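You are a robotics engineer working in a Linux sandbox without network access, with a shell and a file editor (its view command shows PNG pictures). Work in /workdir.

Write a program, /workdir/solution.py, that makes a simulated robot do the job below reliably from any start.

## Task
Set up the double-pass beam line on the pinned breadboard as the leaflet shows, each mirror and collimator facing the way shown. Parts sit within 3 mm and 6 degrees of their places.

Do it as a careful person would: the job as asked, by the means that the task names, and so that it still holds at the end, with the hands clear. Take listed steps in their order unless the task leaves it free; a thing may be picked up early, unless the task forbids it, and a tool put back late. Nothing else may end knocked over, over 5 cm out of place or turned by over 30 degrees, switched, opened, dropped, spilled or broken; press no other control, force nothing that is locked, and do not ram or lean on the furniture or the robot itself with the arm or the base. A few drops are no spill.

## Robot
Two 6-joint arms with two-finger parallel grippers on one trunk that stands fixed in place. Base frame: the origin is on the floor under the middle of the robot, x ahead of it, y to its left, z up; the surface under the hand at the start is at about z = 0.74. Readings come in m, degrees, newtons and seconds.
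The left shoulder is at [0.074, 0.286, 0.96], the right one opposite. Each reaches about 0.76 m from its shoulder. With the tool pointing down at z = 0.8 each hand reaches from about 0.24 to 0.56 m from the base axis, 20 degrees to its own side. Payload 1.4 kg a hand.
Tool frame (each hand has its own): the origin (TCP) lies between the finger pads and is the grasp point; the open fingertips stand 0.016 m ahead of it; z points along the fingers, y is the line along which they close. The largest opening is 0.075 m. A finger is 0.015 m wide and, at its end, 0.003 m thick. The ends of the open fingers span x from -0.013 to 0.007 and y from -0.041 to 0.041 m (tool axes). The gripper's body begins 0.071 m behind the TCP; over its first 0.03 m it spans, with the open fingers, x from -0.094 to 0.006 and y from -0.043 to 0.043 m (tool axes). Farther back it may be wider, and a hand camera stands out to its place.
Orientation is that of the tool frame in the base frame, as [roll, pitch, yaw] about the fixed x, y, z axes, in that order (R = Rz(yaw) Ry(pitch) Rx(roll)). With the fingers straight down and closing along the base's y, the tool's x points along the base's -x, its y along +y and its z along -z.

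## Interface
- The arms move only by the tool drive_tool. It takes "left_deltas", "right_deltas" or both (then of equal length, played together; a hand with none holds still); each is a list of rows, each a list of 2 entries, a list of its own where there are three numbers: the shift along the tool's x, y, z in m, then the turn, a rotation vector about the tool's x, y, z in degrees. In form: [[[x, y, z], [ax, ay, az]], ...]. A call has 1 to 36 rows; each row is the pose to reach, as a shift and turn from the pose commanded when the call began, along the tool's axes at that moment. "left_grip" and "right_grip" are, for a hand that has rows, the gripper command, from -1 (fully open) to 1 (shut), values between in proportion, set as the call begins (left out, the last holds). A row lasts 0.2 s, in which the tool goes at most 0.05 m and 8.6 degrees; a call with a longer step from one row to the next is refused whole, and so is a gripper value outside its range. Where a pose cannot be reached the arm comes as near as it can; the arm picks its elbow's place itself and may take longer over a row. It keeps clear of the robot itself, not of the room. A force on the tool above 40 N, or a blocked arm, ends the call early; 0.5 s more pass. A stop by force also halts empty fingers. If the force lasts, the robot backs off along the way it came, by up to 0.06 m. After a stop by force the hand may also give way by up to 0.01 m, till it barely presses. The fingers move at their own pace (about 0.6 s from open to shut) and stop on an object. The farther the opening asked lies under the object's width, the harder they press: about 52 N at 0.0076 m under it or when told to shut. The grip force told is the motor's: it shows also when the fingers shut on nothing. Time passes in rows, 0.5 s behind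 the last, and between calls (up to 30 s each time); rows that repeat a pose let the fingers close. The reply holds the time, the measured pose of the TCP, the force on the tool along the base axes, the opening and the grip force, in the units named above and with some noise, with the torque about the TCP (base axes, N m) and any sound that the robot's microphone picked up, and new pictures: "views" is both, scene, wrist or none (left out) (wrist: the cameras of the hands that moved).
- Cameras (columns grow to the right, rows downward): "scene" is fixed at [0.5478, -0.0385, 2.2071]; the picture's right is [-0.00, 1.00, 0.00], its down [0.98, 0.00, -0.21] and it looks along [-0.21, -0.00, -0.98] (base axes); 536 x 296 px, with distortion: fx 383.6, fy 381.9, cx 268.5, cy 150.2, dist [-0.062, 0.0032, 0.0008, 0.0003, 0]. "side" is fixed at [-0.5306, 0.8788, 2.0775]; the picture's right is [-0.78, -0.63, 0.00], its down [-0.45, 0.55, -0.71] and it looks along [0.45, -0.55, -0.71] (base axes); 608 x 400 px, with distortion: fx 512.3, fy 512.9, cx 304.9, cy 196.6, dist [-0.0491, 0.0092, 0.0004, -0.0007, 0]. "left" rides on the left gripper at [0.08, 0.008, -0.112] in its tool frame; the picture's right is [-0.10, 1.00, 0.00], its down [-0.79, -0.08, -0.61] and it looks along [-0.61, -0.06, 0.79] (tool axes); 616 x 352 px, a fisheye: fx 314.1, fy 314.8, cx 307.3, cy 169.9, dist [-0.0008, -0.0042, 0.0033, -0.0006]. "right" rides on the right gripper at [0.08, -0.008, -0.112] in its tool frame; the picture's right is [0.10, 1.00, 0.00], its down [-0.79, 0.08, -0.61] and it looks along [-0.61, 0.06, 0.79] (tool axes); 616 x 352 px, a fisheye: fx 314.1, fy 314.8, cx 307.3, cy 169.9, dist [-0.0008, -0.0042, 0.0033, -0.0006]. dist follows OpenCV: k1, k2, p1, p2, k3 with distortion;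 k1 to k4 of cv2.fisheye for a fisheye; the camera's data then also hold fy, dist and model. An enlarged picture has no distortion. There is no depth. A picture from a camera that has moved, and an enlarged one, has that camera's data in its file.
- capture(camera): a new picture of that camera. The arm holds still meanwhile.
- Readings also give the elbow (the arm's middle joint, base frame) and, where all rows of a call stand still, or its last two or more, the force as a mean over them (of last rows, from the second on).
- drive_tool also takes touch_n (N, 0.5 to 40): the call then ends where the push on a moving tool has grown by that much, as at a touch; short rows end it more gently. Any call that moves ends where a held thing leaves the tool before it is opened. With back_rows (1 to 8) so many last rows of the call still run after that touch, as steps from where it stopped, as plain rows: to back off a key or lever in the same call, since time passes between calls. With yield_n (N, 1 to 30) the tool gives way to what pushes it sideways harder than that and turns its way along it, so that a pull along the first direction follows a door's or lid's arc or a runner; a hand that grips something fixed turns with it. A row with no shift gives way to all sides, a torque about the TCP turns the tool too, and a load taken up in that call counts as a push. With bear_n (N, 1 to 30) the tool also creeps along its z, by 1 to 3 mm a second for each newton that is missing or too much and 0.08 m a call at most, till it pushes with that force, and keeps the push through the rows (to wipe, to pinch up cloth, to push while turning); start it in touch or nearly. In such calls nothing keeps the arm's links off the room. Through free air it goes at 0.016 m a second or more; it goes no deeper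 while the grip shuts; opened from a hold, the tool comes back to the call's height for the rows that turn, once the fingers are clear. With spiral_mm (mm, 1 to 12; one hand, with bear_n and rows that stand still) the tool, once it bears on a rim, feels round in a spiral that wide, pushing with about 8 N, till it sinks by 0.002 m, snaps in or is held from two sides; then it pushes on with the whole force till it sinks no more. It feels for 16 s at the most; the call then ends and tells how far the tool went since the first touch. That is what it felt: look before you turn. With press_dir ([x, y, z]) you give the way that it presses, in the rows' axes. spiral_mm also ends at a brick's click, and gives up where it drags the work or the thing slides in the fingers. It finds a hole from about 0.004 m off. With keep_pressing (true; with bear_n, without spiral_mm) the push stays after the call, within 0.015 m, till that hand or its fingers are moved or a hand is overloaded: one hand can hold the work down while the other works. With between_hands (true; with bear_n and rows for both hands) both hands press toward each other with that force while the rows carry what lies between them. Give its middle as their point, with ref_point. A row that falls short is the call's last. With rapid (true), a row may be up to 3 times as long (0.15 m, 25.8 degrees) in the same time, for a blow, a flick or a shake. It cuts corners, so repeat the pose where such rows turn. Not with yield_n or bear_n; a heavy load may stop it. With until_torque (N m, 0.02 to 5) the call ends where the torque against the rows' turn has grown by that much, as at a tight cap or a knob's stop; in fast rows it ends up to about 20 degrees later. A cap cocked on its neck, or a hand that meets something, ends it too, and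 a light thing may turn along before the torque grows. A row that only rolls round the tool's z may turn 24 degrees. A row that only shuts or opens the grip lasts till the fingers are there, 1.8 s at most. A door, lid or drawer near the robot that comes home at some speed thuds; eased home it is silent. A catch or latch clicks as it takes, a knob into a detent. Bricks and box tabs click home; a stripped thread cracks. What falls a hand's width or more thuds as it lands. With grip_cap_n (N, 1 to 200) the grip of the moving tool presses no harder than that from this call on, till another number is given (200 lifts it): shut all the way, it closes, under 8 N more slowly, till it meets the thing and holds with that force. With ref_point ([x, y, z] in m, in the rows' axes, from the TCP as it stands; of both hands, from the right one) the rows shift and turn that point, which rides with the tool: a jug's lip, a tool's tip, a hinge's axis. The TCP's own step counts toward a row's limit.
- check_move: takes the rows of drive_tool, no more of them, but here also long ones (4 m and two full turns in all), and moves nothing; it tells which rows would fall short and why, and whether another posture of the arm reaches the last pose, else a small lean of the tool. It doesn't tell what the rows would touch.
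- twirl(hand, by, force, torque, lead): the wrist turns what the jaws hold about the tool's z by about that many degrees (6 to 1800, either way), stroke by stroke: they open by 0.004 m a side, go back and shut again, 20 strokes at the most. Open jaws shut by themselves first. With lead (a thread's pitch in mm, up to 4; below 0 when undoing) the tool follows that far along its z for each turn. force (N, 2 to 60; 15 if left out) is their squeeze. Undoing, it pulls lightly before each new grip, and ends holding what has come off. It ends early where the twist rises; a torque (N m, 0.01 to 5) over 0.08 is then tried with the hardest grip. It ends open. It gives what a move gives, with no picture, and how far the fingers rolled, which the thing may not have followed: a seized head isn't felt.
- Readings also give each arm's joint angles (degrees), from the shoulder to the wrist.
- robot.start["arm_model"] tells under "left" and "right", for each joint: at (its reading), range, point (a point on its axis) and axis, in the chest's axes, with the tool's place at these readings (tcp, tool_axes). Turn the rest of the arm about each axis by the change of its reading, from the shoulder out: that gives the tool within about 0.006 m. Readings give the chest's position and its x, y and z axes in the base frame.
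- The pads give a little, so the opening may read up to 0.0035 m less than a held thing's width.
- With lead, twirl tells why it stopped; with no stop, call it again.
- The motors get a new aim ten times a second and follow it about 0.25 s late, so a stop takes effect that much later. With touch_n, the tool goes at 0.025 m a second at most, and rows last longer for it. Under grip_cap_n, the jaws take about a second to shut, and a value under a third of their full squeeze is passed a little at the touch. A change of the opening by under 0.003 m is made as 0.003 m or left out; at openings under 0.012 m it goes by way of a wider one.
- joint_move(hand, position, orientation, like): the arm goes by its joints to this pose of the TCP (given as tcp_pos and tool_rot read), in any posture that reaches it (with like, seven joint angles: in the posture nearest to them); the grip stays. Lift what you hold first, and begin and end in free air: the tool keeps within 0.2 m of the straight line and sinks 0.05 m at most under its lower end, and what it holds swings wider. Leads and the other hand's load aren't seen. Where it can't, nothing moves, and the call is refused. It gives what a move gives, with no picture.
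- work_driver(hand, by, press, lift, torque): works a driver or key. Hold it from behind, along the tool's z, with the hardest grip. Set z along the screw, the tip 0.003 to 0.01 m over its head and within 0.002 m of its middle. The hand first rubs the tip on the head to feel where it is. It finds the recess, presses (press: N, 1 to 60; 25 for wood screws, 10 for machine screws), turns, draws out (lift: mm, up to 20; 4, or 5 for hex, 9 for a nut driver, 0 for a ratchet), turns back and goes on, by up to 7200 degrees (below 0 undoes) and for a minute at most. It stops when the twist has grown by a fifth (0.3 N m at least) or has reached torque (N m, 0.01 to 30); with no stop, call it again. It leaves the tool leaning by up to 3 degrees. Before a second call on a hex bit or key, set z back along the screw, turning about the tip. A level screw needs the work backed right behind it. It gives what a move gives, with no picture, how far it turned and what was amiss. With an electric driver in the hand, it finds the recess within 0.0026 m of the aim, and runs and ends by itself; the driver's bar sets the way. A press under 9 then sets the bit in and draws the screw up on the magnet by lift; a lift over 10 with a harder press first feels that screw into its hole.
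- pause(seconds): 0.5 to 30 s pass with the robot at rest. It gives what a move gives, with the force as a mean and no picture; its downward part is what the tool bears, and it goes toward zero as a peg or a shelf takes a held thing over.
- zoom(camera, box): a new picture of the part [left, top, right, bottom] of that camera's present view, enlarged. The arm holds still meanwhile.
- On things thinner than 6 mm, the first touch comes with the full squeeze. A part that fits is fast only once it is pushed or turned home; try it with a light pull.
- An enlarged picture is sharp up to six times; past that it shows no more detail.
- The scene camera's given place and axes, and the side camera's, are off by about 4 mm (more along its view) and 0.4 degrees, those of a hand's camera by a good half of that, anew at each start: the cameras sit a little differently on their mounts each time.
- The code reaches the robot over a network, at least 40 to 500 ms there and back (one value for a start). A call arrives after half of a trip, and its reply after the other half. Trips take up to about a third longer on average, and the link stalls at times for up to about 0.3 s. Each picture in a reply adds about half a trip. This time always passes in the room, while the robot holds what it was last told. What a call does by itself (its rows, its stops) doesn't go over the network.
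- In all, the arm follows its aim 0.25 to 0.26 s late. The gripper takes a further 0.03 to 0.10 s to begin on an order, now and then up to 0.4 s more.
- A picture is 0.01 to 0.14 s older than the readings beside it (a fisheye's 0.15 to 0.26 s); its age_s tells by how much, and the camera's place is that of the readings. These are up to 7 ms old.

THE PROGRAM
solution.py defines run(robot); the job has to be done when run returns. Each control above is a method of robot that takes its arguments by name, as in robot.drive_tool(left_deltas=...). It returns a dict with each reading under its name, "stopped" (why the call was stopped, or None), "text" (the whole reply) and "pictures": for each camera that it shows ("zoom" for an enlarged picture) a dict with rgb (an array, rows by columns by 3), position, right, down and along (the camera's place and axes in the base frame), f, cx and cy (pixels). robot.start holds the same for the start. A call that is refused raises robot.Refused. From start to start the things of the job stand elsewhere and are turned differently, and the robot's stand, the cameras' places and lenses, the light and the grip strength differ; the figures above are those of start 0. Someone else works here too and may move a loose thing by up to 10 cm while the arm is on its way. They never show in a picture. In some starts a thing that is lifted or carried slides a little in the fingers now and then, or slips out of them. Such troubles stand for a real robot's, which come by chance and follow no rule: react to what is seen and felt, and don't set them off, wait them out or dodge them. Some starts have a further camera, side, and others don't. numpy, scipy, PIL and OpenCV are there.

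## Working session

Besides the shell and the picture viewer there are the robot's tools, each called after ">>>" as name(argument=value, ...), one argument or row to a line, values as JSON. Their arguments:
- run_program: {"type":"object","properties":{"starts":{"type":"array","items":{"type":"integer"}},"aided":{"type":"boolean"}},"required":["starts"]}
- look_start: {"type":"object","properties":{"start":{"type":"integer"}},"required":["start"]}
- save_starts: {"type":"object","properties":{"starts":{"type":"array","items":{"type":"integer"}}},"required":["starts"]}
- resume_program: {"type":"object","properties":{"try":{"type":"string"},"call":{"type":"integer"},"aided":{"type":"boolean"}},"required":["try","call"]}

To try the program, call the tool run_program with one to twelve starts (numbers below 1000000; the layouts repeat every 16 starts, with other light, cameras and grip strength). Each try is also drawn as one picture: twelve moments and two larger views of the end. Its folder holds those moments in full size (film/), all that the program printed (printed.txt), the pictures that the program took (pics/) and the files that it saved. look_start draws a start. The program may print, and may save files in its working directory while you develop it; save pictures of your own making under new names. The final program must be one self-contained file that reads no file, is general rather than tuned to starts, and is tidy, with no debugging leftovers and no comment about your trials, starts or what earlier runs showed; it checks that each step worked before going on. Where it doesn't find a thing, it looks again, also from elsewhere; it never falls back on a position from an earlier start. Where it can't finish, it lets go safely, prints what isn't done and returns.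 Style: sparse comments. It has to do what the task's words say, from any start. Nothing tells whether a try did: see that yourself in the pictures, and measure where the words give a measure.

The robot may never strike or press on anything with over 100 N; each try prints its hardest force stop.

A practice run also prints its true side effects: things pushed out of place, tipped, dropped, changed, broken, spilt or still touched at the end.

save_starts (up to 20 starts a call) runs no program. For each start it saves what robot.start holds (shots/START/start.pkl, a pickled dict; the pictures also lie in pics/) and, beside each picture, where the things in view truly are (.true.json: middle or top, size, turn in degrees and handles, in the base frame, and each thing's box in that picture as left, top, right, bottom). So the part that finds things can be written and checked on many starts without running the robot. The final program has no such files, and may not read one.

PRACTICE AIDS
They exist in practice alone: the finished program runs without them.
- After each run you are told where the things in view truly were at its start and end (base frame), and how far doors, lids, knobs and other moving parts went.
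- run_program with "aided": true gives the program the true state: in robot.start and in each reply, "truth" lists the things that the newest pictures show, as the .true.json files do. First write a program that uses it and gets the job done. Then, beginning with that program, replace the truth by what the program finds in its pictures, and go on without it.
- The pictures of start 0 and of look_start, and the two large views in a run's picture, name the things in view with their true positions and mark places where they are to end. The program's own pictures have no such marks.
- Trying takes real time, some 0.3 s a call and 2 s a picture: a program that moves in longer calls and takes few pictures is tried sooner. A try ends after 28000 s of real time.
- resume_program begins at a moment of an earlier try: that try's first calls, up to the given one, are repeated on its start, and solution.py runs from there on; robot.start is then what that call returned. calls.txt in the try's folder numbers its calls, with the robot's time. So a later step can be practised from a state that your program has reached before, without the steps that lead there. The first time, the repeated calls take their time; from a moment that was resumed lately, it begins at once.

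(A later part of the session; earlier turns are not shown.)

>>> run_program(
  starts=[124,125,126,127,128,129,130,131,132,133,134,135],
)

```text
start 124: the program ran to its end; ended at 1838 s after 760 calls; force stops 0; side effects: none; picture: runs/032_start124/film.png
truly, at the start (base frame, m): input collimator middle [0.598, 0.168, 0.763], turned -19.0 degrees; isolator middle [0.295, 0.003, 0.762], turned 146.0 degrees; splitter block middle [0.447, 0.282, 0.762], turned -89.0 degrees; modulator middle [0.289, -0.209, 0.766], turned 11.0 degrees; iris mount middle [0.227, 0.143, 0.767], turned 154.0 degrees; end mirror middle [0.324, 0.104, 0.763], turned -94.0 degrees; folding mirror middle [0.245, -0.282, 0.763], turned 105.0 degrees; shutter block middle [0.353, 0.325, 0.763], turned 78.0 degrees; output collimator middle [0.561, -0.315, 0.763], turned 119.0 degrees; slotted holder middle [0.388, 0.187, 0.757], turned -175.0 degrees; slotted holder middle [0.274, 0.262, 0.757], turned -55.0 degrees; slotted holder middle [0.458, 0.2, 0.757], turned -26.0 degrees; slotted holder middle [0.326, -0.297, 0.757], turned -11.0 degrees; half-wave plate middle [0.489, -0.374, 0.77], turned -90.0 degrees; framed lens middle [0.489, -0.326, 0.77], turned -90.0 degrees; quarter-wave plate middle [0.417, -0.326, 0.77], turned -90.0 degrees
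truly, at the end (base frame, m): input collimator middle [0.501, 0.112, 0.775], turned -90.0 degrees; isolator middle [0.501, 0.066, 0.774], turned -90.0 degrees; splitter block middle [0.501, -0.018, 0.774], turned -90.0 degrees; modulator middle [0.501, -0.06, 0.778], turned -90.0 degrees; iris mount middle [0.501, -0.186, 0.779], turned -90.0 degrees; end mirror middle [0.501, -0.23, 0.775], turned -90.0 degrees; folding mirror middle [0.415, -0.014, 0.775], turned -90.0 degrees; shutter block middle [0.415, -0.144, 0.775], turned -90.0 degrees; output collimator middle [0.415, -0.232, 0.775], turned 90.0 degrees; slotted holder middle [0.501, -0.144, 0.769], turned 90.0 degrees; slotted holder middle [0.415, -0.081, 0.769], turned -90.0 degrees; slotted holder middle [0.501, 0.024, 0.769], turned -90.0 degrees; slotted holder middle [0.501, -0.102, 0.769], turned 90.0 degrees; half-wave plate middle [0.501, 0.024, 0.784], turned -90.0 degrees; framed lens middle [0.501, -0.102, 0.784], turned -89.0 degrees; quarter-wave plate middle [0.501, -0.145, 0.784], turned -90.0 degrees

start 125: the program ran to its end; ended at 1570 s after 728 calls; force stops 0; side effects: none; picture: runs/032_start125/film.png
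truly, at the start (base frame, m): input collimator middle [0.613, 0.007, 0.763], turned -38.0 degrees; isolator middle [0.641, -0.249, 0.762], turned 158.0 degrees; splitter block middle [0.297, 0.023, 0.762], turned 169.0 degrees; modulator middle [0.34, -0.125, 0.766], turned 64.0 degrees; iris mount middle [0.633, -0.105, 0.767], turned 50.0 degrees; end mirror middle [0.457, 0.188, 0.763], turned -69.0 degrees; folding mirror middle [0.336, -0.423, 0.763], turned 92.0 degrees; shutter block middle [0.349, -0.19, 0.763], turned -131.0 degrees; output collimator middle [0.332, -0.267, 0.763], turned 60.0 degrees; slotted holder middle [0.302, 0.133, 0.757], turned 6.0 degrees; slotted holder middle [0.364, 0.235, 0.757], turned 42.0 degrees; slotted holder middle [0.617, 0.129, 0.757], turned -141.0 degrees; slotted holder middle [0.373, -0.021, 0.757], turned -78.0 degrees; half-wave plate middle [0.539, -0.424, 0.77], turned -90.0 degrees; framed lens middle [0.539, -0.376, 0.77], turned -90.0 degrees; quarter-wave plate middle [0.467, -0.376, 0.77], turned -90.0 degrees
truly, at the end (base frame, m): input collimator middle [0.551, 0.062, 0.775], turned -90.0 degrees; isolator middle [0.551, 0.016, 0.774], turned 90.0 degrees; splitter block middle [0.551, -0.068, 0.774], turned 90.0 degrees; modulator middle [0.551, -0.11, 0.778], turned 90.0 degrees; iris mount middle [0.551, -0.236, 0.779], turned 91.0 degrees; end mirror middle [0.551, -0.28, 0.775], turned -90.0 degrees; folding mirror middle [0.465, -0.064, 0.775], turned -90.0 degrees; shutter block middle [0.465, -0.194, 0.775], turned -90.0 degrees; output collimator middle [0.465, -0.282, 0.775], turned 90.0 degrees; slotted holder middle [0.551, -0.194, 0.769], turned -90.0 degrees; slotted holder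 middle [0.551, -0.026, 0.769], turned 90.0 degrees; slotted holder middle [0.465, -0.131, 0.769], turned -90.0 degrees; slotted holder middle [0.551, -0.152, 0.769], turned -90.0 degrees; half-wave plate middle [0.551, -0.026, 0.784], turned -90.0 degrees; framed lens middle [0.551, -0.152, 0.784], turned -90.0 degrees; quarter-wave plate middle [0.551, -0.194, 0.784], turned -90.0 degrees
the end mirror is not where it was seen

start 126: the program ran to its end; ended at 1916 s after 807 calls; force stops 0; side effects: none; picture: runs/032_start126/film.png
truly, at the start (base frame, m): input collimator middle [0.248, 0.106, 0.763], turned 36.0 degrees; isolator middle [0.31, -0.316, 0.762], turned 35.0 degrees; splitter block middle [0.309, 0.021, 0.762], turned -132.0 degrees; modulator middle [0.587, -0.208, 0.766], turned -167.0 degrees; iris mount middle [0.576, -0.027, 0.767], turned 123.0 degrees; end mirror middle [0.405, 0.157, 0.763], turned 140.0 degrees; folding mirror middle [0.244, -0.229, 0.763], turned 157.0 degrees; shutter block middle [0.318, -0.146, 0.763], turned -57.0 degrees; output collimator middle [0.623, -0.351, 0.763], turned 2.0 degrees; slotted holder middle [0.222, -0.021, 0.757], turned 171.0 degrees; slotted holder middle [0.325, 0.21, 0.757], turned -97.0 degrees; slotted holder middle [0.54, 0.214, 0.757], turned -77.0 degrees; slotted holder middle [0.246, -0.102, 0.757], turned -13.0 degrees; half-wave plate middle [0.489, -0.424, 0.77], turned -90.0 degrees; framed lens middle [0.489, -0.376, 0.77], turned -90.0 degrees; quarter-wave plate middle [0.417, -0.376, 0.77], turned -90.0 degrees
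truly, at the end (base frame, m): input collimator middle [0.501, 0.062, 0.775], turned -90.0 degrees; isolator middle [0.501, 0.016, 0.774], turned 90.0 degrees; splitter block middle [0.501, -0.068, 0.774], turned 90.0 degrees; modulator middle [0.501, -0.11, 0.778], turned -90.0 degrees; iris mount middle [0.501, -0.236, 0.779], turned 90.0 degrees; end mirror middle [0.501, -0.28, 0.775], turned -90.0 degrees; folding mirror middle [0.415, -0.064, 0.775], turned -90.0 degrees; shutter block middle [0.415, -0.194, 0.775], turned -90.0 degrees; output collimator middle [0.415, -0.282, 0.775], turned 90.0 degrees; slotted holder middle [0.501, -0.152, 0.769], turned 90.0 degrees; slotted holder middle [0.415, -0.131, 0.769], turned -90.0 degrees; slotted holder middle [0.501, -0.026, 0.769], turned -90.0 degrees; slotted holder middle [0.501, -0.194, 0.769], turned -90.0 degrees; half-wave plate middle [0.501, -0.026, 0.784], turned -90.0 degrees; framed lens middle [0.501, -0.152, 0.784], turned -90.0 degrees; quarter-wave plate middle [0.501, -0.194, 0.784], turned -90.0 degrees
the holder is not where it was seen

start 127: the program ran to its end; ended at 1850 s after 682 calls; force stops 0; side effects: none; picture: runs/032_start127/film.png
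truly, at the start (base frame, m): input collimator middle [0.714, 0.213, 0.763], turned -58.0 degrees; isolator middle [0.358, 0.085, 0.762], turned 72.0 degrees; splitter block middle [0.325, -0.156, 0.762], turned -7.0 degrees; modulator middle [0.621, -0.172, 0.766], turned 31.0 degrees; iris mount middle [0.377, 0.153, 0.767], turned 34.0 degrees; end mirror middle [0.302, 0.218, 0.763], turned -11.0 degrees; folding mirror middle [0.323, -0.274, 0.763], turned -146.0 degrees; shutter block middle [0.299, -0.017, 0.763], turned -113.0 degrees; output collimator middle [0.318, -0.083, 0.763], turned 170.0 degrees; slotted holder middle [0.304, 0.331, 0.757], turned -117.0 degrees; slotted holder middle [0.527, 0.258, 0.757], turned -64.0 degrees; slotted holder middle [0.467, 0.338, 0.757], turned 104.0 degrees; slotted holder middle [0.295, 0.142, 0.757], turned 170.0 degrees; half-wave plate middle [0.539, -0.324, 0.77], turned -90.0 degrees; framed lens middle [0.539, -0.276, 0.77], turned -90.0 degrees; quarter-wave plate middle [0.467, -0.276, 0.77], turned -90.0 degrees
truly, at the end (base frame, m): input collimator middle [0.551, 0.162, 0.775], turned -90.0 degrees; isolator middle [0.551, 0.116, 0.774], turned 90.0 degrees; splitter block middle [0.551, 0.032, 0.774], turned 89.0 degrees; modulator middle [0.551, -0.01, 0.778], turned 91.0 degrees; iris mount middle [0.551, -0.136, 0.779], turned -90.0 degrees; end mirror middle [0.551, -0.18, 0.775], turned -90.0 degrees; folding mirror middle [0.465, 0.036, 0.775], turned -90.0 degrees; shutter block middle [0.465, -0.094, 0.775], turned -90.0 degrees; output collimator middle [0.465, -0.182, 0.775], turned 90.0 degrees; slotted holder middle [0.465, -0.031, 0.769], turned 90.0 degrees; slotted holder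 middle [0.551, -0.052, 0.769], turned -90.0 degrees; slotted holder middle [0.551, 0.074, 0.769], turned 90.0 degrees; slotted holder middle [0.551, -0.094, 0.769], turned 90.0 degrees; half-wave plate middle [0.551, 0.074, 0.784], turned -90.0 degrees; framed lens middle [0.551, -0.052, 0.784], turned -90.0 degrees; quarter-wave plate middle [0.551, -0.094, 0.784], turned -90.0 degrees

start 128: the program ran to its end; ended at 1769 s after 728 calls; force stops 0; side effects: none; picture: runs/032_start128/film.png
truly, at the start (base frame, m): input collimator middle [0.378, 0.308, 0.763], turned 151.0 degrees; isolator middle [0.306, 0.056, 0.762], turned -73.0 degrees; splitter block middle [0.293, 0.169, 0.762], turned 0.0 degrees; modulator middle [0.245, -0.396, 0.766], turned -67.0 degrees; iris mount middle [0.57, 0.077, 0.767], turned -5.0 degrees; end mirror middle [0.472, 0.277, 0.763], turned -162.0 degrees; folding mirror middle [0.329, -0.214, 0.763], turned 61.0 degrees; shutter block middle [0.235, -0.036, 0.763], turned -138.0 degrees; output collimator middle [0.319, -0.357, 0.763], turned 174.0 degrees; slotted holder middle [0.385, 0.176, 0.757], turned -15.0 degrees; slotted holder middle [0.467, 0.196, 0.757], turned -153.0 degrees; slotted holder middle [0.246, 0.275, 0.757], turned -73.0 degrees; slotted holder middle [0.277, -0.095, 0.757], turned 80.0 degrees; half-wave plate middle [0.489, -0.374, 0.77], turned -90.0 degrees; framed lens middle [0.489, -0.326, 0.77], turned -90.0 degrees; quarter-wave plate middle [0.417, -0.326, 0.77], turned -90.0 degrees
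truly, at the end (base frame, m): input collimator middle [0.501, 0.112, 0.775], turned -90.0 degrees; isolator middle [0.501, 0.066, 0.774], turned -90.0 degrees; splitter block middle [0.501, -0.018, 0.774], turned -90.0 degrees; modulator middle [0.501, -0.06, 0.778], turned -90.0 degrees; iris mount middle [0.501, -0.186, 0.779], turned -90.0 degrees; end mirror middle [0.501, -0.23, 0.775], turned -90.0 degrees; folding mirror middle [0.415, -0.014, 0.775], turned -90.0 degrees; shutter block middle [0.415, -0.144, 0.775], turned -90.0 degrees; output collimator middle [0.415, -0.232, 0.775], turned 90.0 degrees; slotted holder middle [0.501, 0.024, 0.769], turned 90.0 degrees; slotted holder middle [0.415, -0.081, 0.769], turned -90.0 degrees; slotted holder middle [0.501, -0.144, 0.769], turned -90.0 degrees; slotted holder middle [0.501, -0.102, 0.769], turned 90.0 degrees; half-wave plate middle [0.501, 0.024, 0.784], turned -90.0 degrees; framed lens middle [0.5, -0.102, 0.784], turned -90.0 degrees; quarter-wave plate middle [0.501, -0.144, 0.784], turned -90.0 degrees
the left arm was stopped: stopped in row 8 (left hand): the held thing left the tool; the commanded pose is now the measured one

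start 129: the program ran to its end; ended at 1653 s after 710 calls; force stops 0; side effects: none; picture: runs/032_start129/film.png
truly, at the start (base frame, m): input collimator middle [0.622, -0.057, 0.763], turned 20.0 degrees; isolator middle [0.279, -0.2, 0.762], turned -14.0 degrees; splitter block middle [0.373, 0.127, 0.762], turned 130.0 degrees; modulator middle [0.352, -0.053, 0.766], turned -179.0 degrees; iris mount middle [0.374, 0.223, 0.767], turned -165.0 degrees; end mirror middle [0.306, 0.242, 0.763], turned 8.0 degrees; folding mirror middle [0.356, -0.242, 0.763], turned 139.0 degrees; shutter block middle [0.439, 0.302, 0.763], turned -132.0 degrees; output collimator middle [0.273, -0.125, 0.763], turned -130.0 degrees; slotted holder middle [0.608, 0.256, 0.757], turned -152.0 degrees; slotted holder middle [0.372, 0.416, 0.757], turned 58.0 degrees; slotted holder middle [0.532, 0.307, 0.757], turned 48.0 degrees; slotted holder middle [0.36, 0.046, 0.757], turned 27.0 degrees; half-wave plate middle [0.539, -0.274, 0.77], turned -90.0 degrees; framed lens middle [0.539, -0.226, 0.77], turned -90.0 degrees; quarter-wave plate middle [0.467, -0.226, 0.77], turned -90.0 degrees
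truly, at the end (base frame, m): input collimator middle [0.551, 0.212, 0.775], turned -91.0 degrees; isolator middle [0.551, 0.166, 0.774], turned 90.0 degrees; splitter block middle [0.551, 0.082, 0.774], turned 89.0 degrees; modulator middle [0.551, 0.04, 0.778], turned -90.0 degrees; iris mount middle [0.551, -0.086, 0.779], turned -91.0 degrees; end mirror middle [0.551, -0.13, 0.775], turned -90.0 degrees; folding mirror middle [0.465, 0.086, 0.775], turned -90.0 degrees; shutter block middle [0.465, -0.044, 0.775], turned -90.0 degrees; output collimator middle [0.465, -0.132, 0.775], turned 91.0 degrees; slotted holder middle [0.551, -0.002, 0.769], turned -90.0 degrees; slotted holder middle [0.465, 0.019, 0.769], turned 90.0 degrees; slotted holder middle [0.551, -0.044, 0.769], turned 90.0 degrees; slotted holder middle [0.551, 0.124, 0.769], turned 90.0 degrees; half-wave plate middle [0.551, 0.124, 0.784], turned -90.0 degrees; framed lens middle [0.552, -0.002, 0.784], turned -90.0 degrees; quarter-wave plate middle [0.552, -0.044, 0.784], turned -90.0 degrees

start 130: the program ran to its end; ended at 2061 s after 727 calls; force stops 0; side effects: none; picture: runs/032_start130/film.png
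truly, at the start (base frame, m): input collimator middle [0.701, 0.263, 0.763], turned -1.0 degrees; isolator middle [0.389, -0.033, 0.762], turned -32.0 degrees; splitter block middle [0.335, 0.171, 0.762], turned -156.0 degrees; modulator middle [0.396, -0.355, 0.766], turned 106.0 degrees; iris mount middle [0.356, 0.036, 0.767], turned -77.0 degrees; end mirror middle [0.436, 0.296, 0.763], turned 135.0 degrees; folding mirror middle [0.32, -0.217, 0.763], turned -137.0 degrees; shutter block middle [0.36, -0.136, 0.763], turned -42.0 degrees; output collimator middle [0.419, -0.243, 0.763], turned -153.0 degrees; slotted holder middle [0.446, 0.065, 0.757], turned -56.0 degrees; slotted holder middle [0.419, 0.217, 0.757], turned 58.0 degrees; slotted holder middle [0.4, 0.143, 0.757], turned 11.0 degrees; slotted holder middle [0.534, 0.336, 0.757], turned -2.0 degrees; half-wave plate middle [0.589, -0.324, 0.77], turned -90.0 degrees; framed lens middle [0.589, -0.276, 0.77], turned -90.0 degrees; quarter-wave plate middle [0.517, -0.276, 0.77], turned -90.0 degrees
truly, at the end (base frame, m): input collimator middle [0.601, 0.162, 0.775], turned -90.0 degrees; isolator middle [0.601, 0.116, 0.774], turned 90.0 degrees; splitter block middle [0.601, 0.032, 0.774], turned -90.0 degrees; modulator middle [0.601, -0.01, 0.778], turned 91.0 degrees; iris mount middle [0.601, -0.136, 0.779], turned -90.0 degrees; end mirror middle [0.601, -0.18, 0.775], turned -90.0 degrees; folding mirror middle [0.515, 0.036, 0.775], turned -90.0 degrees; shutter block middle [0.515, -0.094, 0.775], turned -90.0 degrees; output collimator middle [0.515, -0.182, 0.775], turned 90.0 degrees; slotted holder middle [0.601, -0.052, 0.769], turned -90.0 degrees; slotted holder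 middle [0.515, -0.031, 0.769], turned 90.0 degrees; slotted holder middle [0.601, -0.094, 0.769], turned -90.0 degrees; slotted holder middle [0.601, 0.074, 0.769], turned -90.0 degrees; half-wave plate middle [0.601, 0.074, 0.784], turned -91.0 degrees; framed lens middle [0.601, -0.052, 0.784], turned -90.0 degrees; quarter-wave plate middle [0.601, -0.094, 0.784], turned -90.0 degrees
the isolator is not where it was seen

start 131: the program ran to its end; ended at 1712 s after 694 calls; force stops 0; side effects: none; picture: runs/032_start131/film.png
truly, at the start (base frame, m): input collimator middle [0.578, 0.104, 0.763], turned -88.0 degrees; isolator middle [0.296, -0.358, 0.762], turned 41.0 degrees; splitter block middle [0.236, -0.145, 0.762], turned 149.0 degrees; modulator middle [0.313, -0.178, 0.766], turned 106.0 degrees; iris mount middle [0.254, 0.004, 0.767], turned 126.0 degrees; end mirror middle [0.476, 0.129, 0.763], turned 75.0 degrees; folding mirror middle [0.257, -0.427, 0.763], turned 74.0 degrees; shutter block middle [0.311, 0.173, 0.763], turned 178.0 degrees; output collimator middle [0.291, -0.275, 0.763], turned -143.0 degrees; slotted holder middle [0.559, -0.217, 0.757], turned 175.0 degrees; slotted holder middle [0.478, 0.205, 0.757], turned -112.0 degrees; slotted holder middle [0.331, 0.076, 0.757], turned -101.0 degrees; slotted holder middle [0.371, 0.168, 0.757], turned -4.0 degrees; half-wave plate middle [0.489, -0.424, 0.77], turned -90.0 degrees; framed lens middle [0.489, -0.376, 0.77], turned -90.0 degrees; quarter-wave plate middle [0.417, -0.376, 0.77], turned -90.0 degrees
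truly, at the end (base frame, m): input collimator middle [0.501, 0.062, 0.775], turned -90.0 degrees; isolator middle [0.501, 0.016, 0.774], turned 90.0 degrees; splitter block middle [0.501, -0.068, 0.774], turned 90.0 degrees; modulator middle [0.501, -0.11, 0.778], turned -90.0 degrees; iris mount middle [0.501, -0.236, 0.779], turned 90.0 degrees; end mirror middle [0.501, -0.28, 0.775], turned -90.0 degrees; folding mirror middle [0.415, -0.064, 0.775], turned -90.0 degrees; shutter block middle [0.415, -0.194, 0.775], turned 90.0 degrees; output collimator middle [0.415, -0.282, 0.775], turned 90.0 degrees; slotted holder middle [0.501, -0.194, 0.769], turned -90.0 degrees; slotted holder middle [0.501, -0.026, 0.769], turned -90.0 degrees; slotted holder middle [0.501, -0.152, 0.769], turned -90.0 degrees; slotted holder middle [0.415, -0.131, 0.769], turned -90.0 degrees; half-wave plate middle [0.502, -0.026, 0.784], turned -90.0 degrees; framed lens middle [0.501, -0.152, 0.784], turned -90.0 degrees; quarter-wave plate middle [0.501, -0.195, 0.784], turned -90.0 degrees
the holder is not where it was seen
the right arm was stopped: stopped in row 9 (right hand): the held thing left the tool; the commanded pose is now the measured one

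start 132: the program ran to its end; ended at 1711 s after 750 calls; force stops 0; side effects: none; picture: runs/032_start132/film.png
truly, at the start (base frame, m): input collimator middle [0.36, 0.251, 0.763], turned -177.0 degrees; isolator middle [0.292, -0.12, 0.762], turned 152.0 degrees; splitter block middle [0.39, 0.172, 0.762], turned -126.0 degrees; modulator middle [0.623, -0.367, 0.766], turned 179.0 degrees; iris mount middle [0.363, -0.169, 0.767], turned 13.0 degrees; end mirror middle [0.32, 0.078, 0.763], turned -104.0 degrees; folding mirror middle [0.296, -0.262, 0.763], turned 49.0 degrees; shutter block middle [0.545, 0.271, 0.763], turned -19.0 degrees; output collimator middle [0.296, -0.374, 0.763], turned -63.0 degrees; slotted holder middle [0.477, 0.268, 0.757], turned -124.0 degrees; slotted holder middle [0.295, 0.282, 0.757], turned 98.0 degrees; slotted holder middle [0.693, 0.166, 0.757], turned 136.0 degrees; slotted holder middle [0.348, -0.021, 0.757], turned -128.0 degrees; half-wave plate middle [0.539, -0.374, 0.77], turned -90.0 degrees; framed lens middle [0.539, -0.326, 0.77], turned -90.0 degrees; quarter-wave plate middle [0.467, -0.326, 0.77], turned -90.0 degrees
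truly, at the end (base frame, m): input collimator middle [0.551, 0.112, 0.775], turned -90.0 degrees; isolator middle [0.551, 0.066, 0.774], turned -90.0 degrees; splitter block middle [0.551, -0.018, 0.774], turned -90.0 degrees; modulator middle [0.551, -0.06, 0.778], turned -90.0 degrees; iris mount middle [0.551, -0.186, 0.779], turned -89.0 degrees; end mirror middle [0.551, -0.23, 0.775], turned -90.0 degrees; folding mirror middle [0.465, -0.014, 0.775], turned -90.0 degrees; shutter block middle [0.465, -0.144, 0.775], turned -90.0 degrees; output collimator middle [0.465, -0.232, 0.775], turned 90.0 degrees; slotted holder middle [0.551, 0.024, 0.769], turned -90.0 degrees; slotted holder middle [0.551, -0.144, 0.769], turned 90.0 degrees; slotted holder middle [0.465, -0.081, 0.769], turned 90.0 degrees; slotted holder middle [0.551, -0.102, 0.769], turned -90.0 degrees; half-wave plate middle [0.551, 0.024, 0.784], turned -90.0 degrees; framed lens middle [0.551, -0.102, 0.784], turned -90.0 degrees; quarter-wave plate middle [0.551, -0.144, 0.784], turned -90.0 degrees
the right arm was stopped: stopped in row 8 (right hand): the held thing left the tool; the commanded pose is now the measured one

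start 133: the program ran to its end; ended at 2046 s after 894 calls; force stops 0; side effects: none; picture: runs/032_start133/film.png
truly, at the start (base frame, m): input collimator middle [0.643, 0.183, 0.763], turned 134.0 degrees; isolator middle [0.377, -0.109, 0.762], turned 100.0 degrees; splitter block middle [0.327, 0.025, 0.762], turned -112.0 degrees; modulator middle [0.327, -0.26, 0.766], turned 127.0 degrees; iris mount middle [0.585, 0.245, 0.767], turned 93.0 degrees; end mirror middle [0.471, 0.204, 0.763], turned 105.0 degrees; folding mirror middle [0.434, -0.333, 0.763], turned -36.0 degrees; shutter block middle [0.396, 0.21, 0.763], turned -27.0 degrees; output collimator middle [0.406, -0.172, 0.763], turned 120.0 degrees; slotted holder middle [0.558, 0.183, 0.757], turned 89.0 degrees; slotted holder middle [0.751, 0.181, 0.757], turned 60.0 degrees; slotted holder middle [0.39, 0.298, 0.757], turned 88.0 degrees; slotted holder middle [0.412, -0.021, 0.757], turned -137.0 degrees; half-wave plate middle [0.589, -0.374, 0.77], turned -90.0 degrees; framed lens middle [0.589, -0.326, 0.77], turned -90.0 degrees; quarter-wave plate middle [0.517, -0.326, 0.77], turned -90.0 degrees
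truly, at the end (base frame, m): input collimator middle [0.601, 0.112, 0.775], turned -90.0 degrees; isolator middle [0.601, 0.066, 0.774], turned 90.0 degrees; splitter block middle [0.601, -0.018, 0.774], turned -89.0 degrees; modulator middle [0.601, -0.06, 0.778], turned 90.0 degrees; iris mount middle [0.601, -0.186, 0.779], turned 90.0 degrees; end mirror middle [0.601, -0.23, 0.775], turned -90.0 degrees; folding mirror middle [0.515, -0.014, 0.775], turned -90.0 degrees; shutter block middle [0.515, -0.144, 0.775], turned -90.0 degrees; output collimator middle [0.515, -0.232, 0.775], turned 90.0 degrees; slotted holder middle [0.601, -0.102, 0.769], turned -90.0 degrees; slotted holder middle [0.515, -0.081, 0.769], turned 90.0 degrees; slotted holder middle [0.601, 0.024, 0.769], turned 90.0 degrees; slotted holder middle [0.601, -0.144, 0.769], turned 90.0 degrees; half-wave plate middle [0.601, 0.024, 0.784], turned -90.0 degrees; framed lens middle [0.6, -0.102, 0.784], turned -90.0 degrees; quarter-wave plate middle [0.601, -0.144, 0.784], turned -90.0 degrees
the iris did not go home

start 134: the program ran to its end; ended at 1675 s after 671 calls; force stops 0; side effects: none; picture: runs/032_start134/film.png
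truly, at the start (base frame, m): input collimator middle [0.468, -0.06, 0.763], turned -131.0 degrees; isolator middle [0.727, 0.093, 0.762], turned 106.0 degrees; splitter block middle [0.388, -0.1, 0.762], turned -108.0 degrees; modulator middle [0.396, -0.279, 0.766], turned -36.0 degrees; iris mount middle [0.406, 0.078, 0.767], turned 79.0 degrees; end mirror middle [0.496, 0.187, 0.763], turned -175.0 degrees; folding mirror middle [0.482, -0.375, 0.763], turned -132.0 degrees; shutter block middle [0.572, 0.195, 0.763], turned 110.0 degrees; output collimator middle [0.477, -0.148, 0.763], turned -129.0 degrees; slotted holder middle [0.473, 0.05, 0.757], turned -158.0 degrees; slotted holder middle [0.461, 0.274, 0.757], turned -116.0 degrees; slotted holder middle [0.666, 0.173, 0.757], turned -104.0 degrees; slotted holder middle [0.393, -0.186, 0.757], turned 93.0 degrees; half-wave plate middle [0.639, -0.374, 0.77], turned -90.0 degrees; framed lens middle [0.639, -0.326, 0.77], turned -90.0 degrees; quarter-wave plate middle [0.567, -0.326, 0.77], turned -90.0 degrees
truly, at the end (base frame, m): input collimator middle [0.651, 0.112, 0.775], turned -90.0 degrees; isolator middle [0.651, 0.066, 0.774], turned 90.0 degrees; splitter block middle [0.651, -0.018, 0.774], turned -90.0 degrees; modulator middle [0.651, -0.06, 0.778], turned -90.0 degrees; iris mount middle [0.651, -0.186, 0.779], turned 90.0 degrees; end mirror middle [0.651, -0.23, 0.775], turned -90.0 degrees; folding mirror middle [0.565, -0.014, 0.775], turned -90.0 degrees; shutter block middle [0.565, -0.144, 0.775], turned 90.0 degrees; output collimator middle [0.565, -0.232, 0.775], turned 90.0 degrees; slotted holder middle [0.651, -0.102, 0.769], turned 90.0 degrees; slotted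 holder middle [0.651, 0.024, 0.769], turned -90.0 degrees; slotted holder middle [0.565, -0.081, 0.769], turned -90.0 degrees; slotted holder middle [0.651, -0.144, 0.769], turned 90.0 degrees; half-wave plate middle [0.651, 0.024, 0.784], turned -90.0 degrees; framed lens middle [0.651, -0.102, 0.784], turned -90.0 degrees; quarter-wave plate middle [0.651, -0.144, 0.784], turned -90.0 degrees

start 135: the program ran to its end; ended at 1878 s after 823 calls; force stops 0; side effects: none; picture: runs/032_start135/film.png
truly, at the start (base frame, m): input collimator middle [0.486, 0.159, 0.763], turned -172.0 degrees; isolator middle [0.266, -0.239, 0.762], turned -114.0 degrees; splitter block middle [0.401, 0.23, 0.762], turned 118.0 degrees; modulator middle [0.584, -0.324, 0.766], turned -148.0 degrees; iris mount middle [0.271, 0.034, 0.767], turned 38.0 degrees; end mirror middle [0.381, 0.144, 0.763], turned 63.0 degrees; folding mirror middle [0.246, -0.413, 0.763], turned -160.0 degrees; shutter block middle [0.229, 0.166, 0.763], turned -13.0 degrees; output collimator middle [0.316, -0.152, 0.763], turned -30.0 degrees; slotted holder middle [0.286, -0.037, 0.757], turned 82.0 degrees; slotted holder middle [0.325, 0.258, 0.757], turned 49.0 degrees; slotted holder middle [0.556, 0.224, 0.757], turned -137.0 degrees; slotted holder middle [0.289, -0.315, 0.757], turned 42.0 degrees; half-wave plate middle [0.489, -0.424, 0.77], turned -90.0 degrees; framed lens middle [0.489, -0.376, 0.77], turned -90.0 degrees; quarter-wave plate middle [0.417, -0.376, 0.77], turned -90.0 degrees
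truly, at the end (base frame, m): input collimator middle [0.501, 0.062, 0.775], turned -90.0 degrees; isolator middle [0.501, 0.016, 0.774], turned -90.0 degrees; splitter block middle [0.501, -0.068, 0.774], turned 90.0 degrees; modulator middle [0.501, -0.11, 0.778], turned -90.0 degrees; iris mount middle [0.501, -0.236, 0.779], turned -90.0 degrees; end mirror middle [0.501, -0.28, 0.775], turned -90.0 degrees; folding mirror middle [0.415, -0.064, 0.775], turned -90.0 degrees; shutter block middle [0.415, -0.194, 0.775], turned 90.0 degrees; output collimator middle [0.415, -0.282, 0.775], turned 90.0 degrees; slotted holder middle [0.501, -0.152, 0.769], turned 90.0 degrees; slotted holder middle [0.501, -0.026, 0.769], turned 90.0 degrees; slotted holder middle [0.415, -0.131, 0.769], turned 90.0 degrees; slotted holder middle [0.501, -0.194, 0.769], turned 90.0 degrees; half-wave plate middle [0.5, -0.026, 0.784], turned -90.0 degrees; framed lens middle [0.501, -0.152, 0.784], turned -90.0 degrees; quarter-wave plate middle [0.501, -0.194, 0.784], turned -90.0 degrees
the modulator is not where it was seen
the splitter is not where it was seen
the modulator was not gripped squarely
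the modulator was not gripped squarely
the modulator was not gripped squarely
the modulator was not gripped squarely
the modulator was not gripped squarely
the modulator was not gripped squarely
the modulator was not gripped squarely
the modulator was not gripped squarely
the modulator was not gripped squarely
the modulator was not gripped squarely
the modulator is not where it was seen
```

```bash
cd /workdir && cp solution.py dev/solution_run032.py && python3 dev/green.py 032; ls runs/032_start135; wc -l runs/032_start135/calls.txt; grep -n zoom runs/032_start135/calls.txt | wc -l; cat dev/green.py
```

```text
calls.txt
film
film.png
pics
printed.txt
solution.py
823 runs/032_start135/calls.txt
306
"""montage of the last close picture of each run that shows the green frame best"""
import sys,glob,cv2,numpy as np
tiles=[]
for d in sorted(glob.glob(f'/workdir/runs/{sys.argv[1]}_start*')):
    fs=sorted(glob.glob(d+'/pics/*_zoom.png'),key=lambda f:int(f.split('/')[-1].split('_')[0]))[-6:]
    best=None
    for f in fs:
        im=cv2.imread(f);h=cv2.cvtColor(im,cv2.COLOR_BGR2HSV)
        m=((h[...,0]>55)&(h[...,0]<80)&(h[...,1]>110)&(h[...,2]>40)).astype(np.uint8)
        n,l,st,c=cv2.connectedComponentsWithStats(cv2.morphologyEx(m,cv2.MORPH_OPEN,np.ones((3,3))))
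        if n>1:
            k=1+st[1:,4].argmax()
            if best is None or st[k,4]>best[0]: best=(st[k,4],im,c[k])
    _,im,c=best;r=im.shape[0]//5
    t=cv2.resize(cv2.getRectSubPix(im,(2*r,2*r),(float(c[0]),float(c[1]))),(300,300));cv2.putText(t,d.split('start')[1],(5,22),0,.7,(0,255,255),2);tiles.append(t)
while len(tiles)%4: tiles.append(tiles[0]*0)
cv2.imwrite('/workdir/v.png',np.vstack([np.hstack(tiles[i:i+4]) for i in range(0,len(tiles),4)]))
```

View /workdir/v.png

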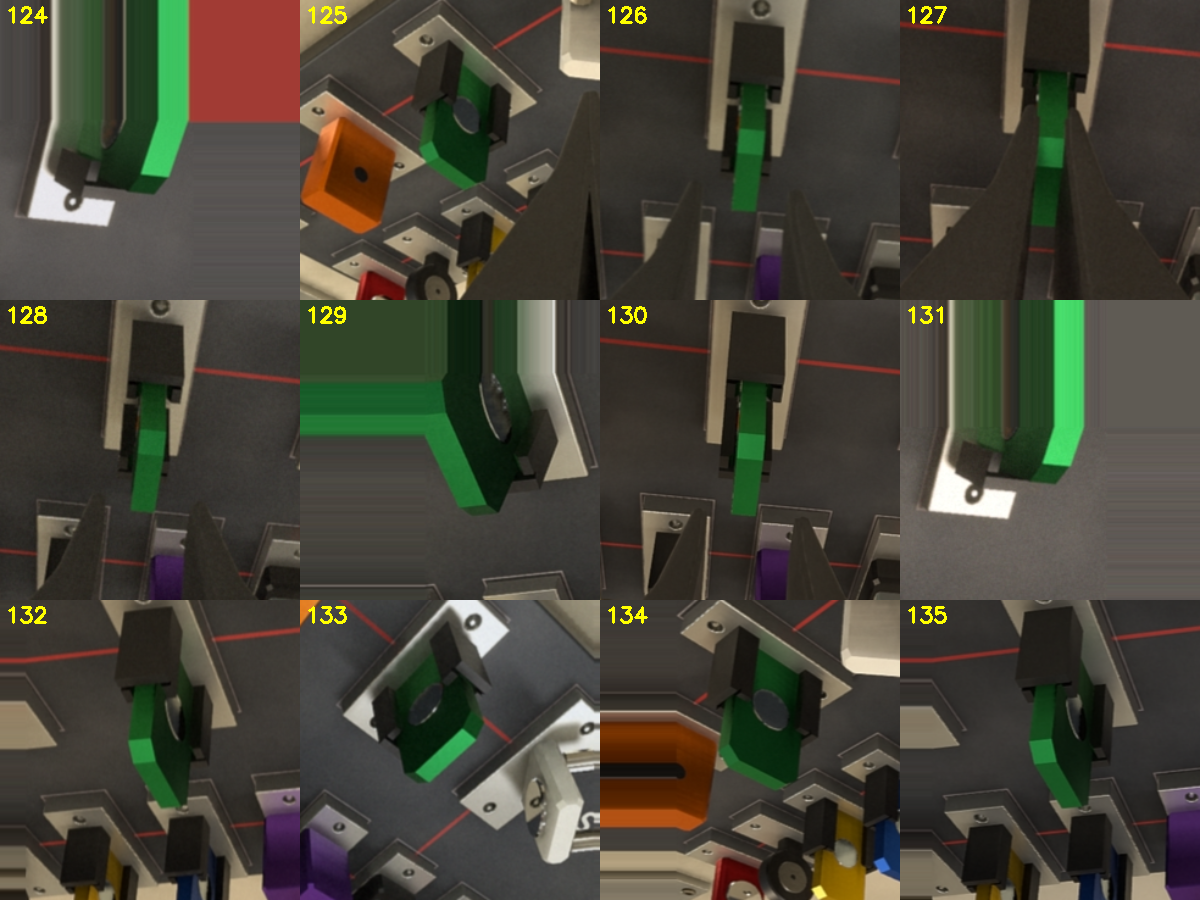

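View /workdir/runs/032_start135/film.png

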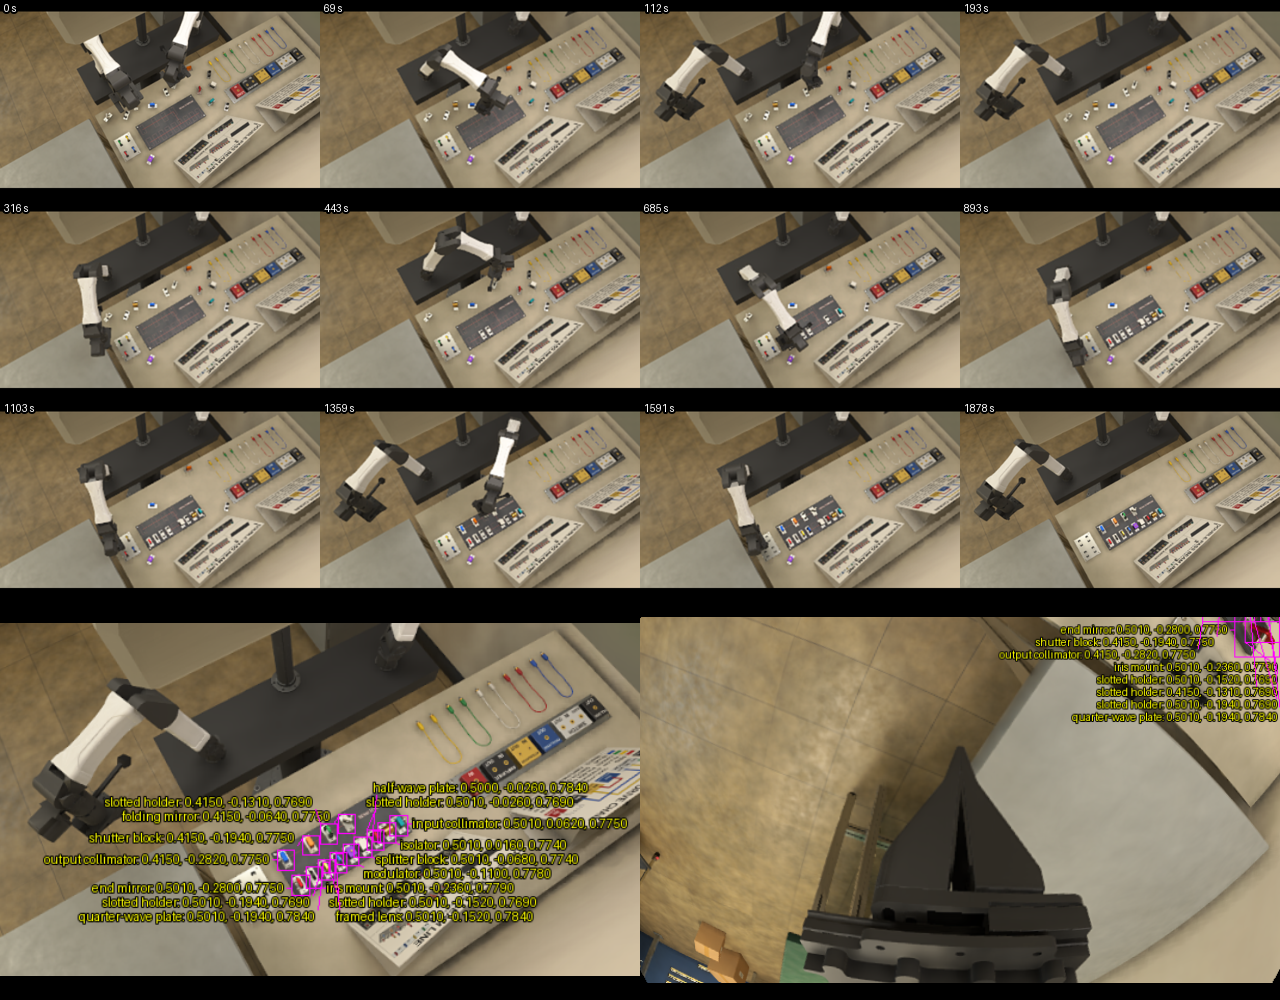

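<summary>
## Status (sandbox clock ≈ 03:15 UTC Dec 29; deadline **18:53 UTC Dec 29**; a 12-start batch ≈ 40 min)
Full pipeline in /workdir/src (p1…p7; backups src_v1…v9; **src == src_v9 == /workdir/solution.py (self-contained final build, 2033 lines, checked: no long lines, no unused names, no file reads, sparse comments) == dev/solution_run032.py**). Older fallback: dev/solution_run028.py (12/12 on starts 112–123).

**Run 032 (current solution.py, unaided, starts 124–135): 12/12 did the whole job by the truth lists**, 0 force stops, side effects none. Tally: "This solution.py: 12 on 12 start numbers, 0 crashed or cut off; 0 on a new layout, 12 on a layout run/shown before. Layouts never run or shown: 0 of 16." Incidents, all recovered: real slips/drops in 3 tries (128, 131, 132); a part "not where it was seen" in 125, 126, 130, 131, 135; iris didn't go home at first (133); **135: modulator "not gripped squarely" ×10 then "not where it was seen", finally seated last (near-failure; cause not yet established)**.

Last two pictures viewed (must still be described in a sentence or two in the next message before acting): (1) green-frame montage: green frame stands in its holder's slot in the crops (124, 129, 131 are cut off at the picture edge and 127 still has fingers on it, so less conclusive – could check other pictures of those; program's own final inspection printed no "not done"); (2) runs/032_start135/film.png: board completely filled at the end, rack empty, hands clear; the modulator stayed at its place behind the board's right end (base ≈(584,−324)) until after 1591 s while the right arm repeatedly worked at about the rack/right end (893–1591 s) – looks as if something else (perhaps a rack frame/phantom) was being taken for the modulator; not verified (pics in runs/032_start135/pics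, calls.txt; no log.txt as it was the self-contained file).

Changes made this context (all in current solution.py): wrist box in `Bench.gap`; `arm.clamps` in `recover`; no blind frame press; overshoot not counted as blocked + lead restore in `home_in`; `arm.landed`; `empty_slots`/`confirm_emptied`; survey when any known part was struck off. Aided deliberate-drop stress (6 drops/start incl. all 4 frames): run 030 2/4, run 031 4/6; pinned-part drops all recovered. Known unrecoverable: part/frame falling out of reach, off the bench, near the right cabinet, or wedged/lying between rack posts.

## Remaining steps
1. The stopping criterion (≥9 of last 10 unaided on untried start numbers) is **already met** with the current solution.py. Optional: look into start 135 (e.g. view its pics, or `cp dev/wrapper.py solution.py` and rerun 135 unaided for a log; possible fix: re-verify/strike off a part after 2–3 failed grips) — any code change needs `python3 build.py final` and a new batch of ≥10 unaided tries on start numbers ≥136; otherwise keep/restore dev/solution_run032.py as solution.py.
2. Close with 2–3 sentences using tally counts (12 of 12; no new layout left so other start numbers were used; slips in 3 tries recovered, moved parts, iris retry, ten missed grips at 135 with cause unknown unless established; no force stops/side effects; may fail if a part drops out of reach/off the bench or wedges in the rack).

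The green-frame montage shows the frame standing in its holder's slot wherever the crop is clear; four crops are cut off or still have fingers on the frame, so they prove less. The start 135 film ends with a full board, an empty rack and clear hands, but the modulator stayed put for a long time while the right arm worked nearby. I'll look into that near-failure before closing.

```bash
cd /workdir; cmp solution.py dev/solution_run032.py && echo same; ls runs | tail -15; ls runs/032_start135 | head; cat runs/032_start135/printed.txt; wc -l runs/032_start135/calls.txt; ls runs/032_start135/pics | wc -l
```

```text
same
031_start104
031_start107
031_start98
032_start124
032_start125
032_start126
032_start127
032_start128
032_start129
032_start130
032_start131
032_start132
032_start133
032_start134
032_start135
calls.txt
film
film.png
pics
printed.txt
solution.py
the modulator is not where it was seen
the splitter is not where it was seen
the modulator was not gripped squarely
the modulator was not gripped squarely
the modulator was not gripped squarely
the modulator was not gripped squarely
the modulator was not gripped squarely
the modulator was not gripped squarely
the modulator was not gripped squarely
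the modulator was not gripped squarely
the modulator was not gripped squarely
the modulator was not gripped squarely
the modulator is not where it was seen
823 runs/032_start135/calls.txt
620
```

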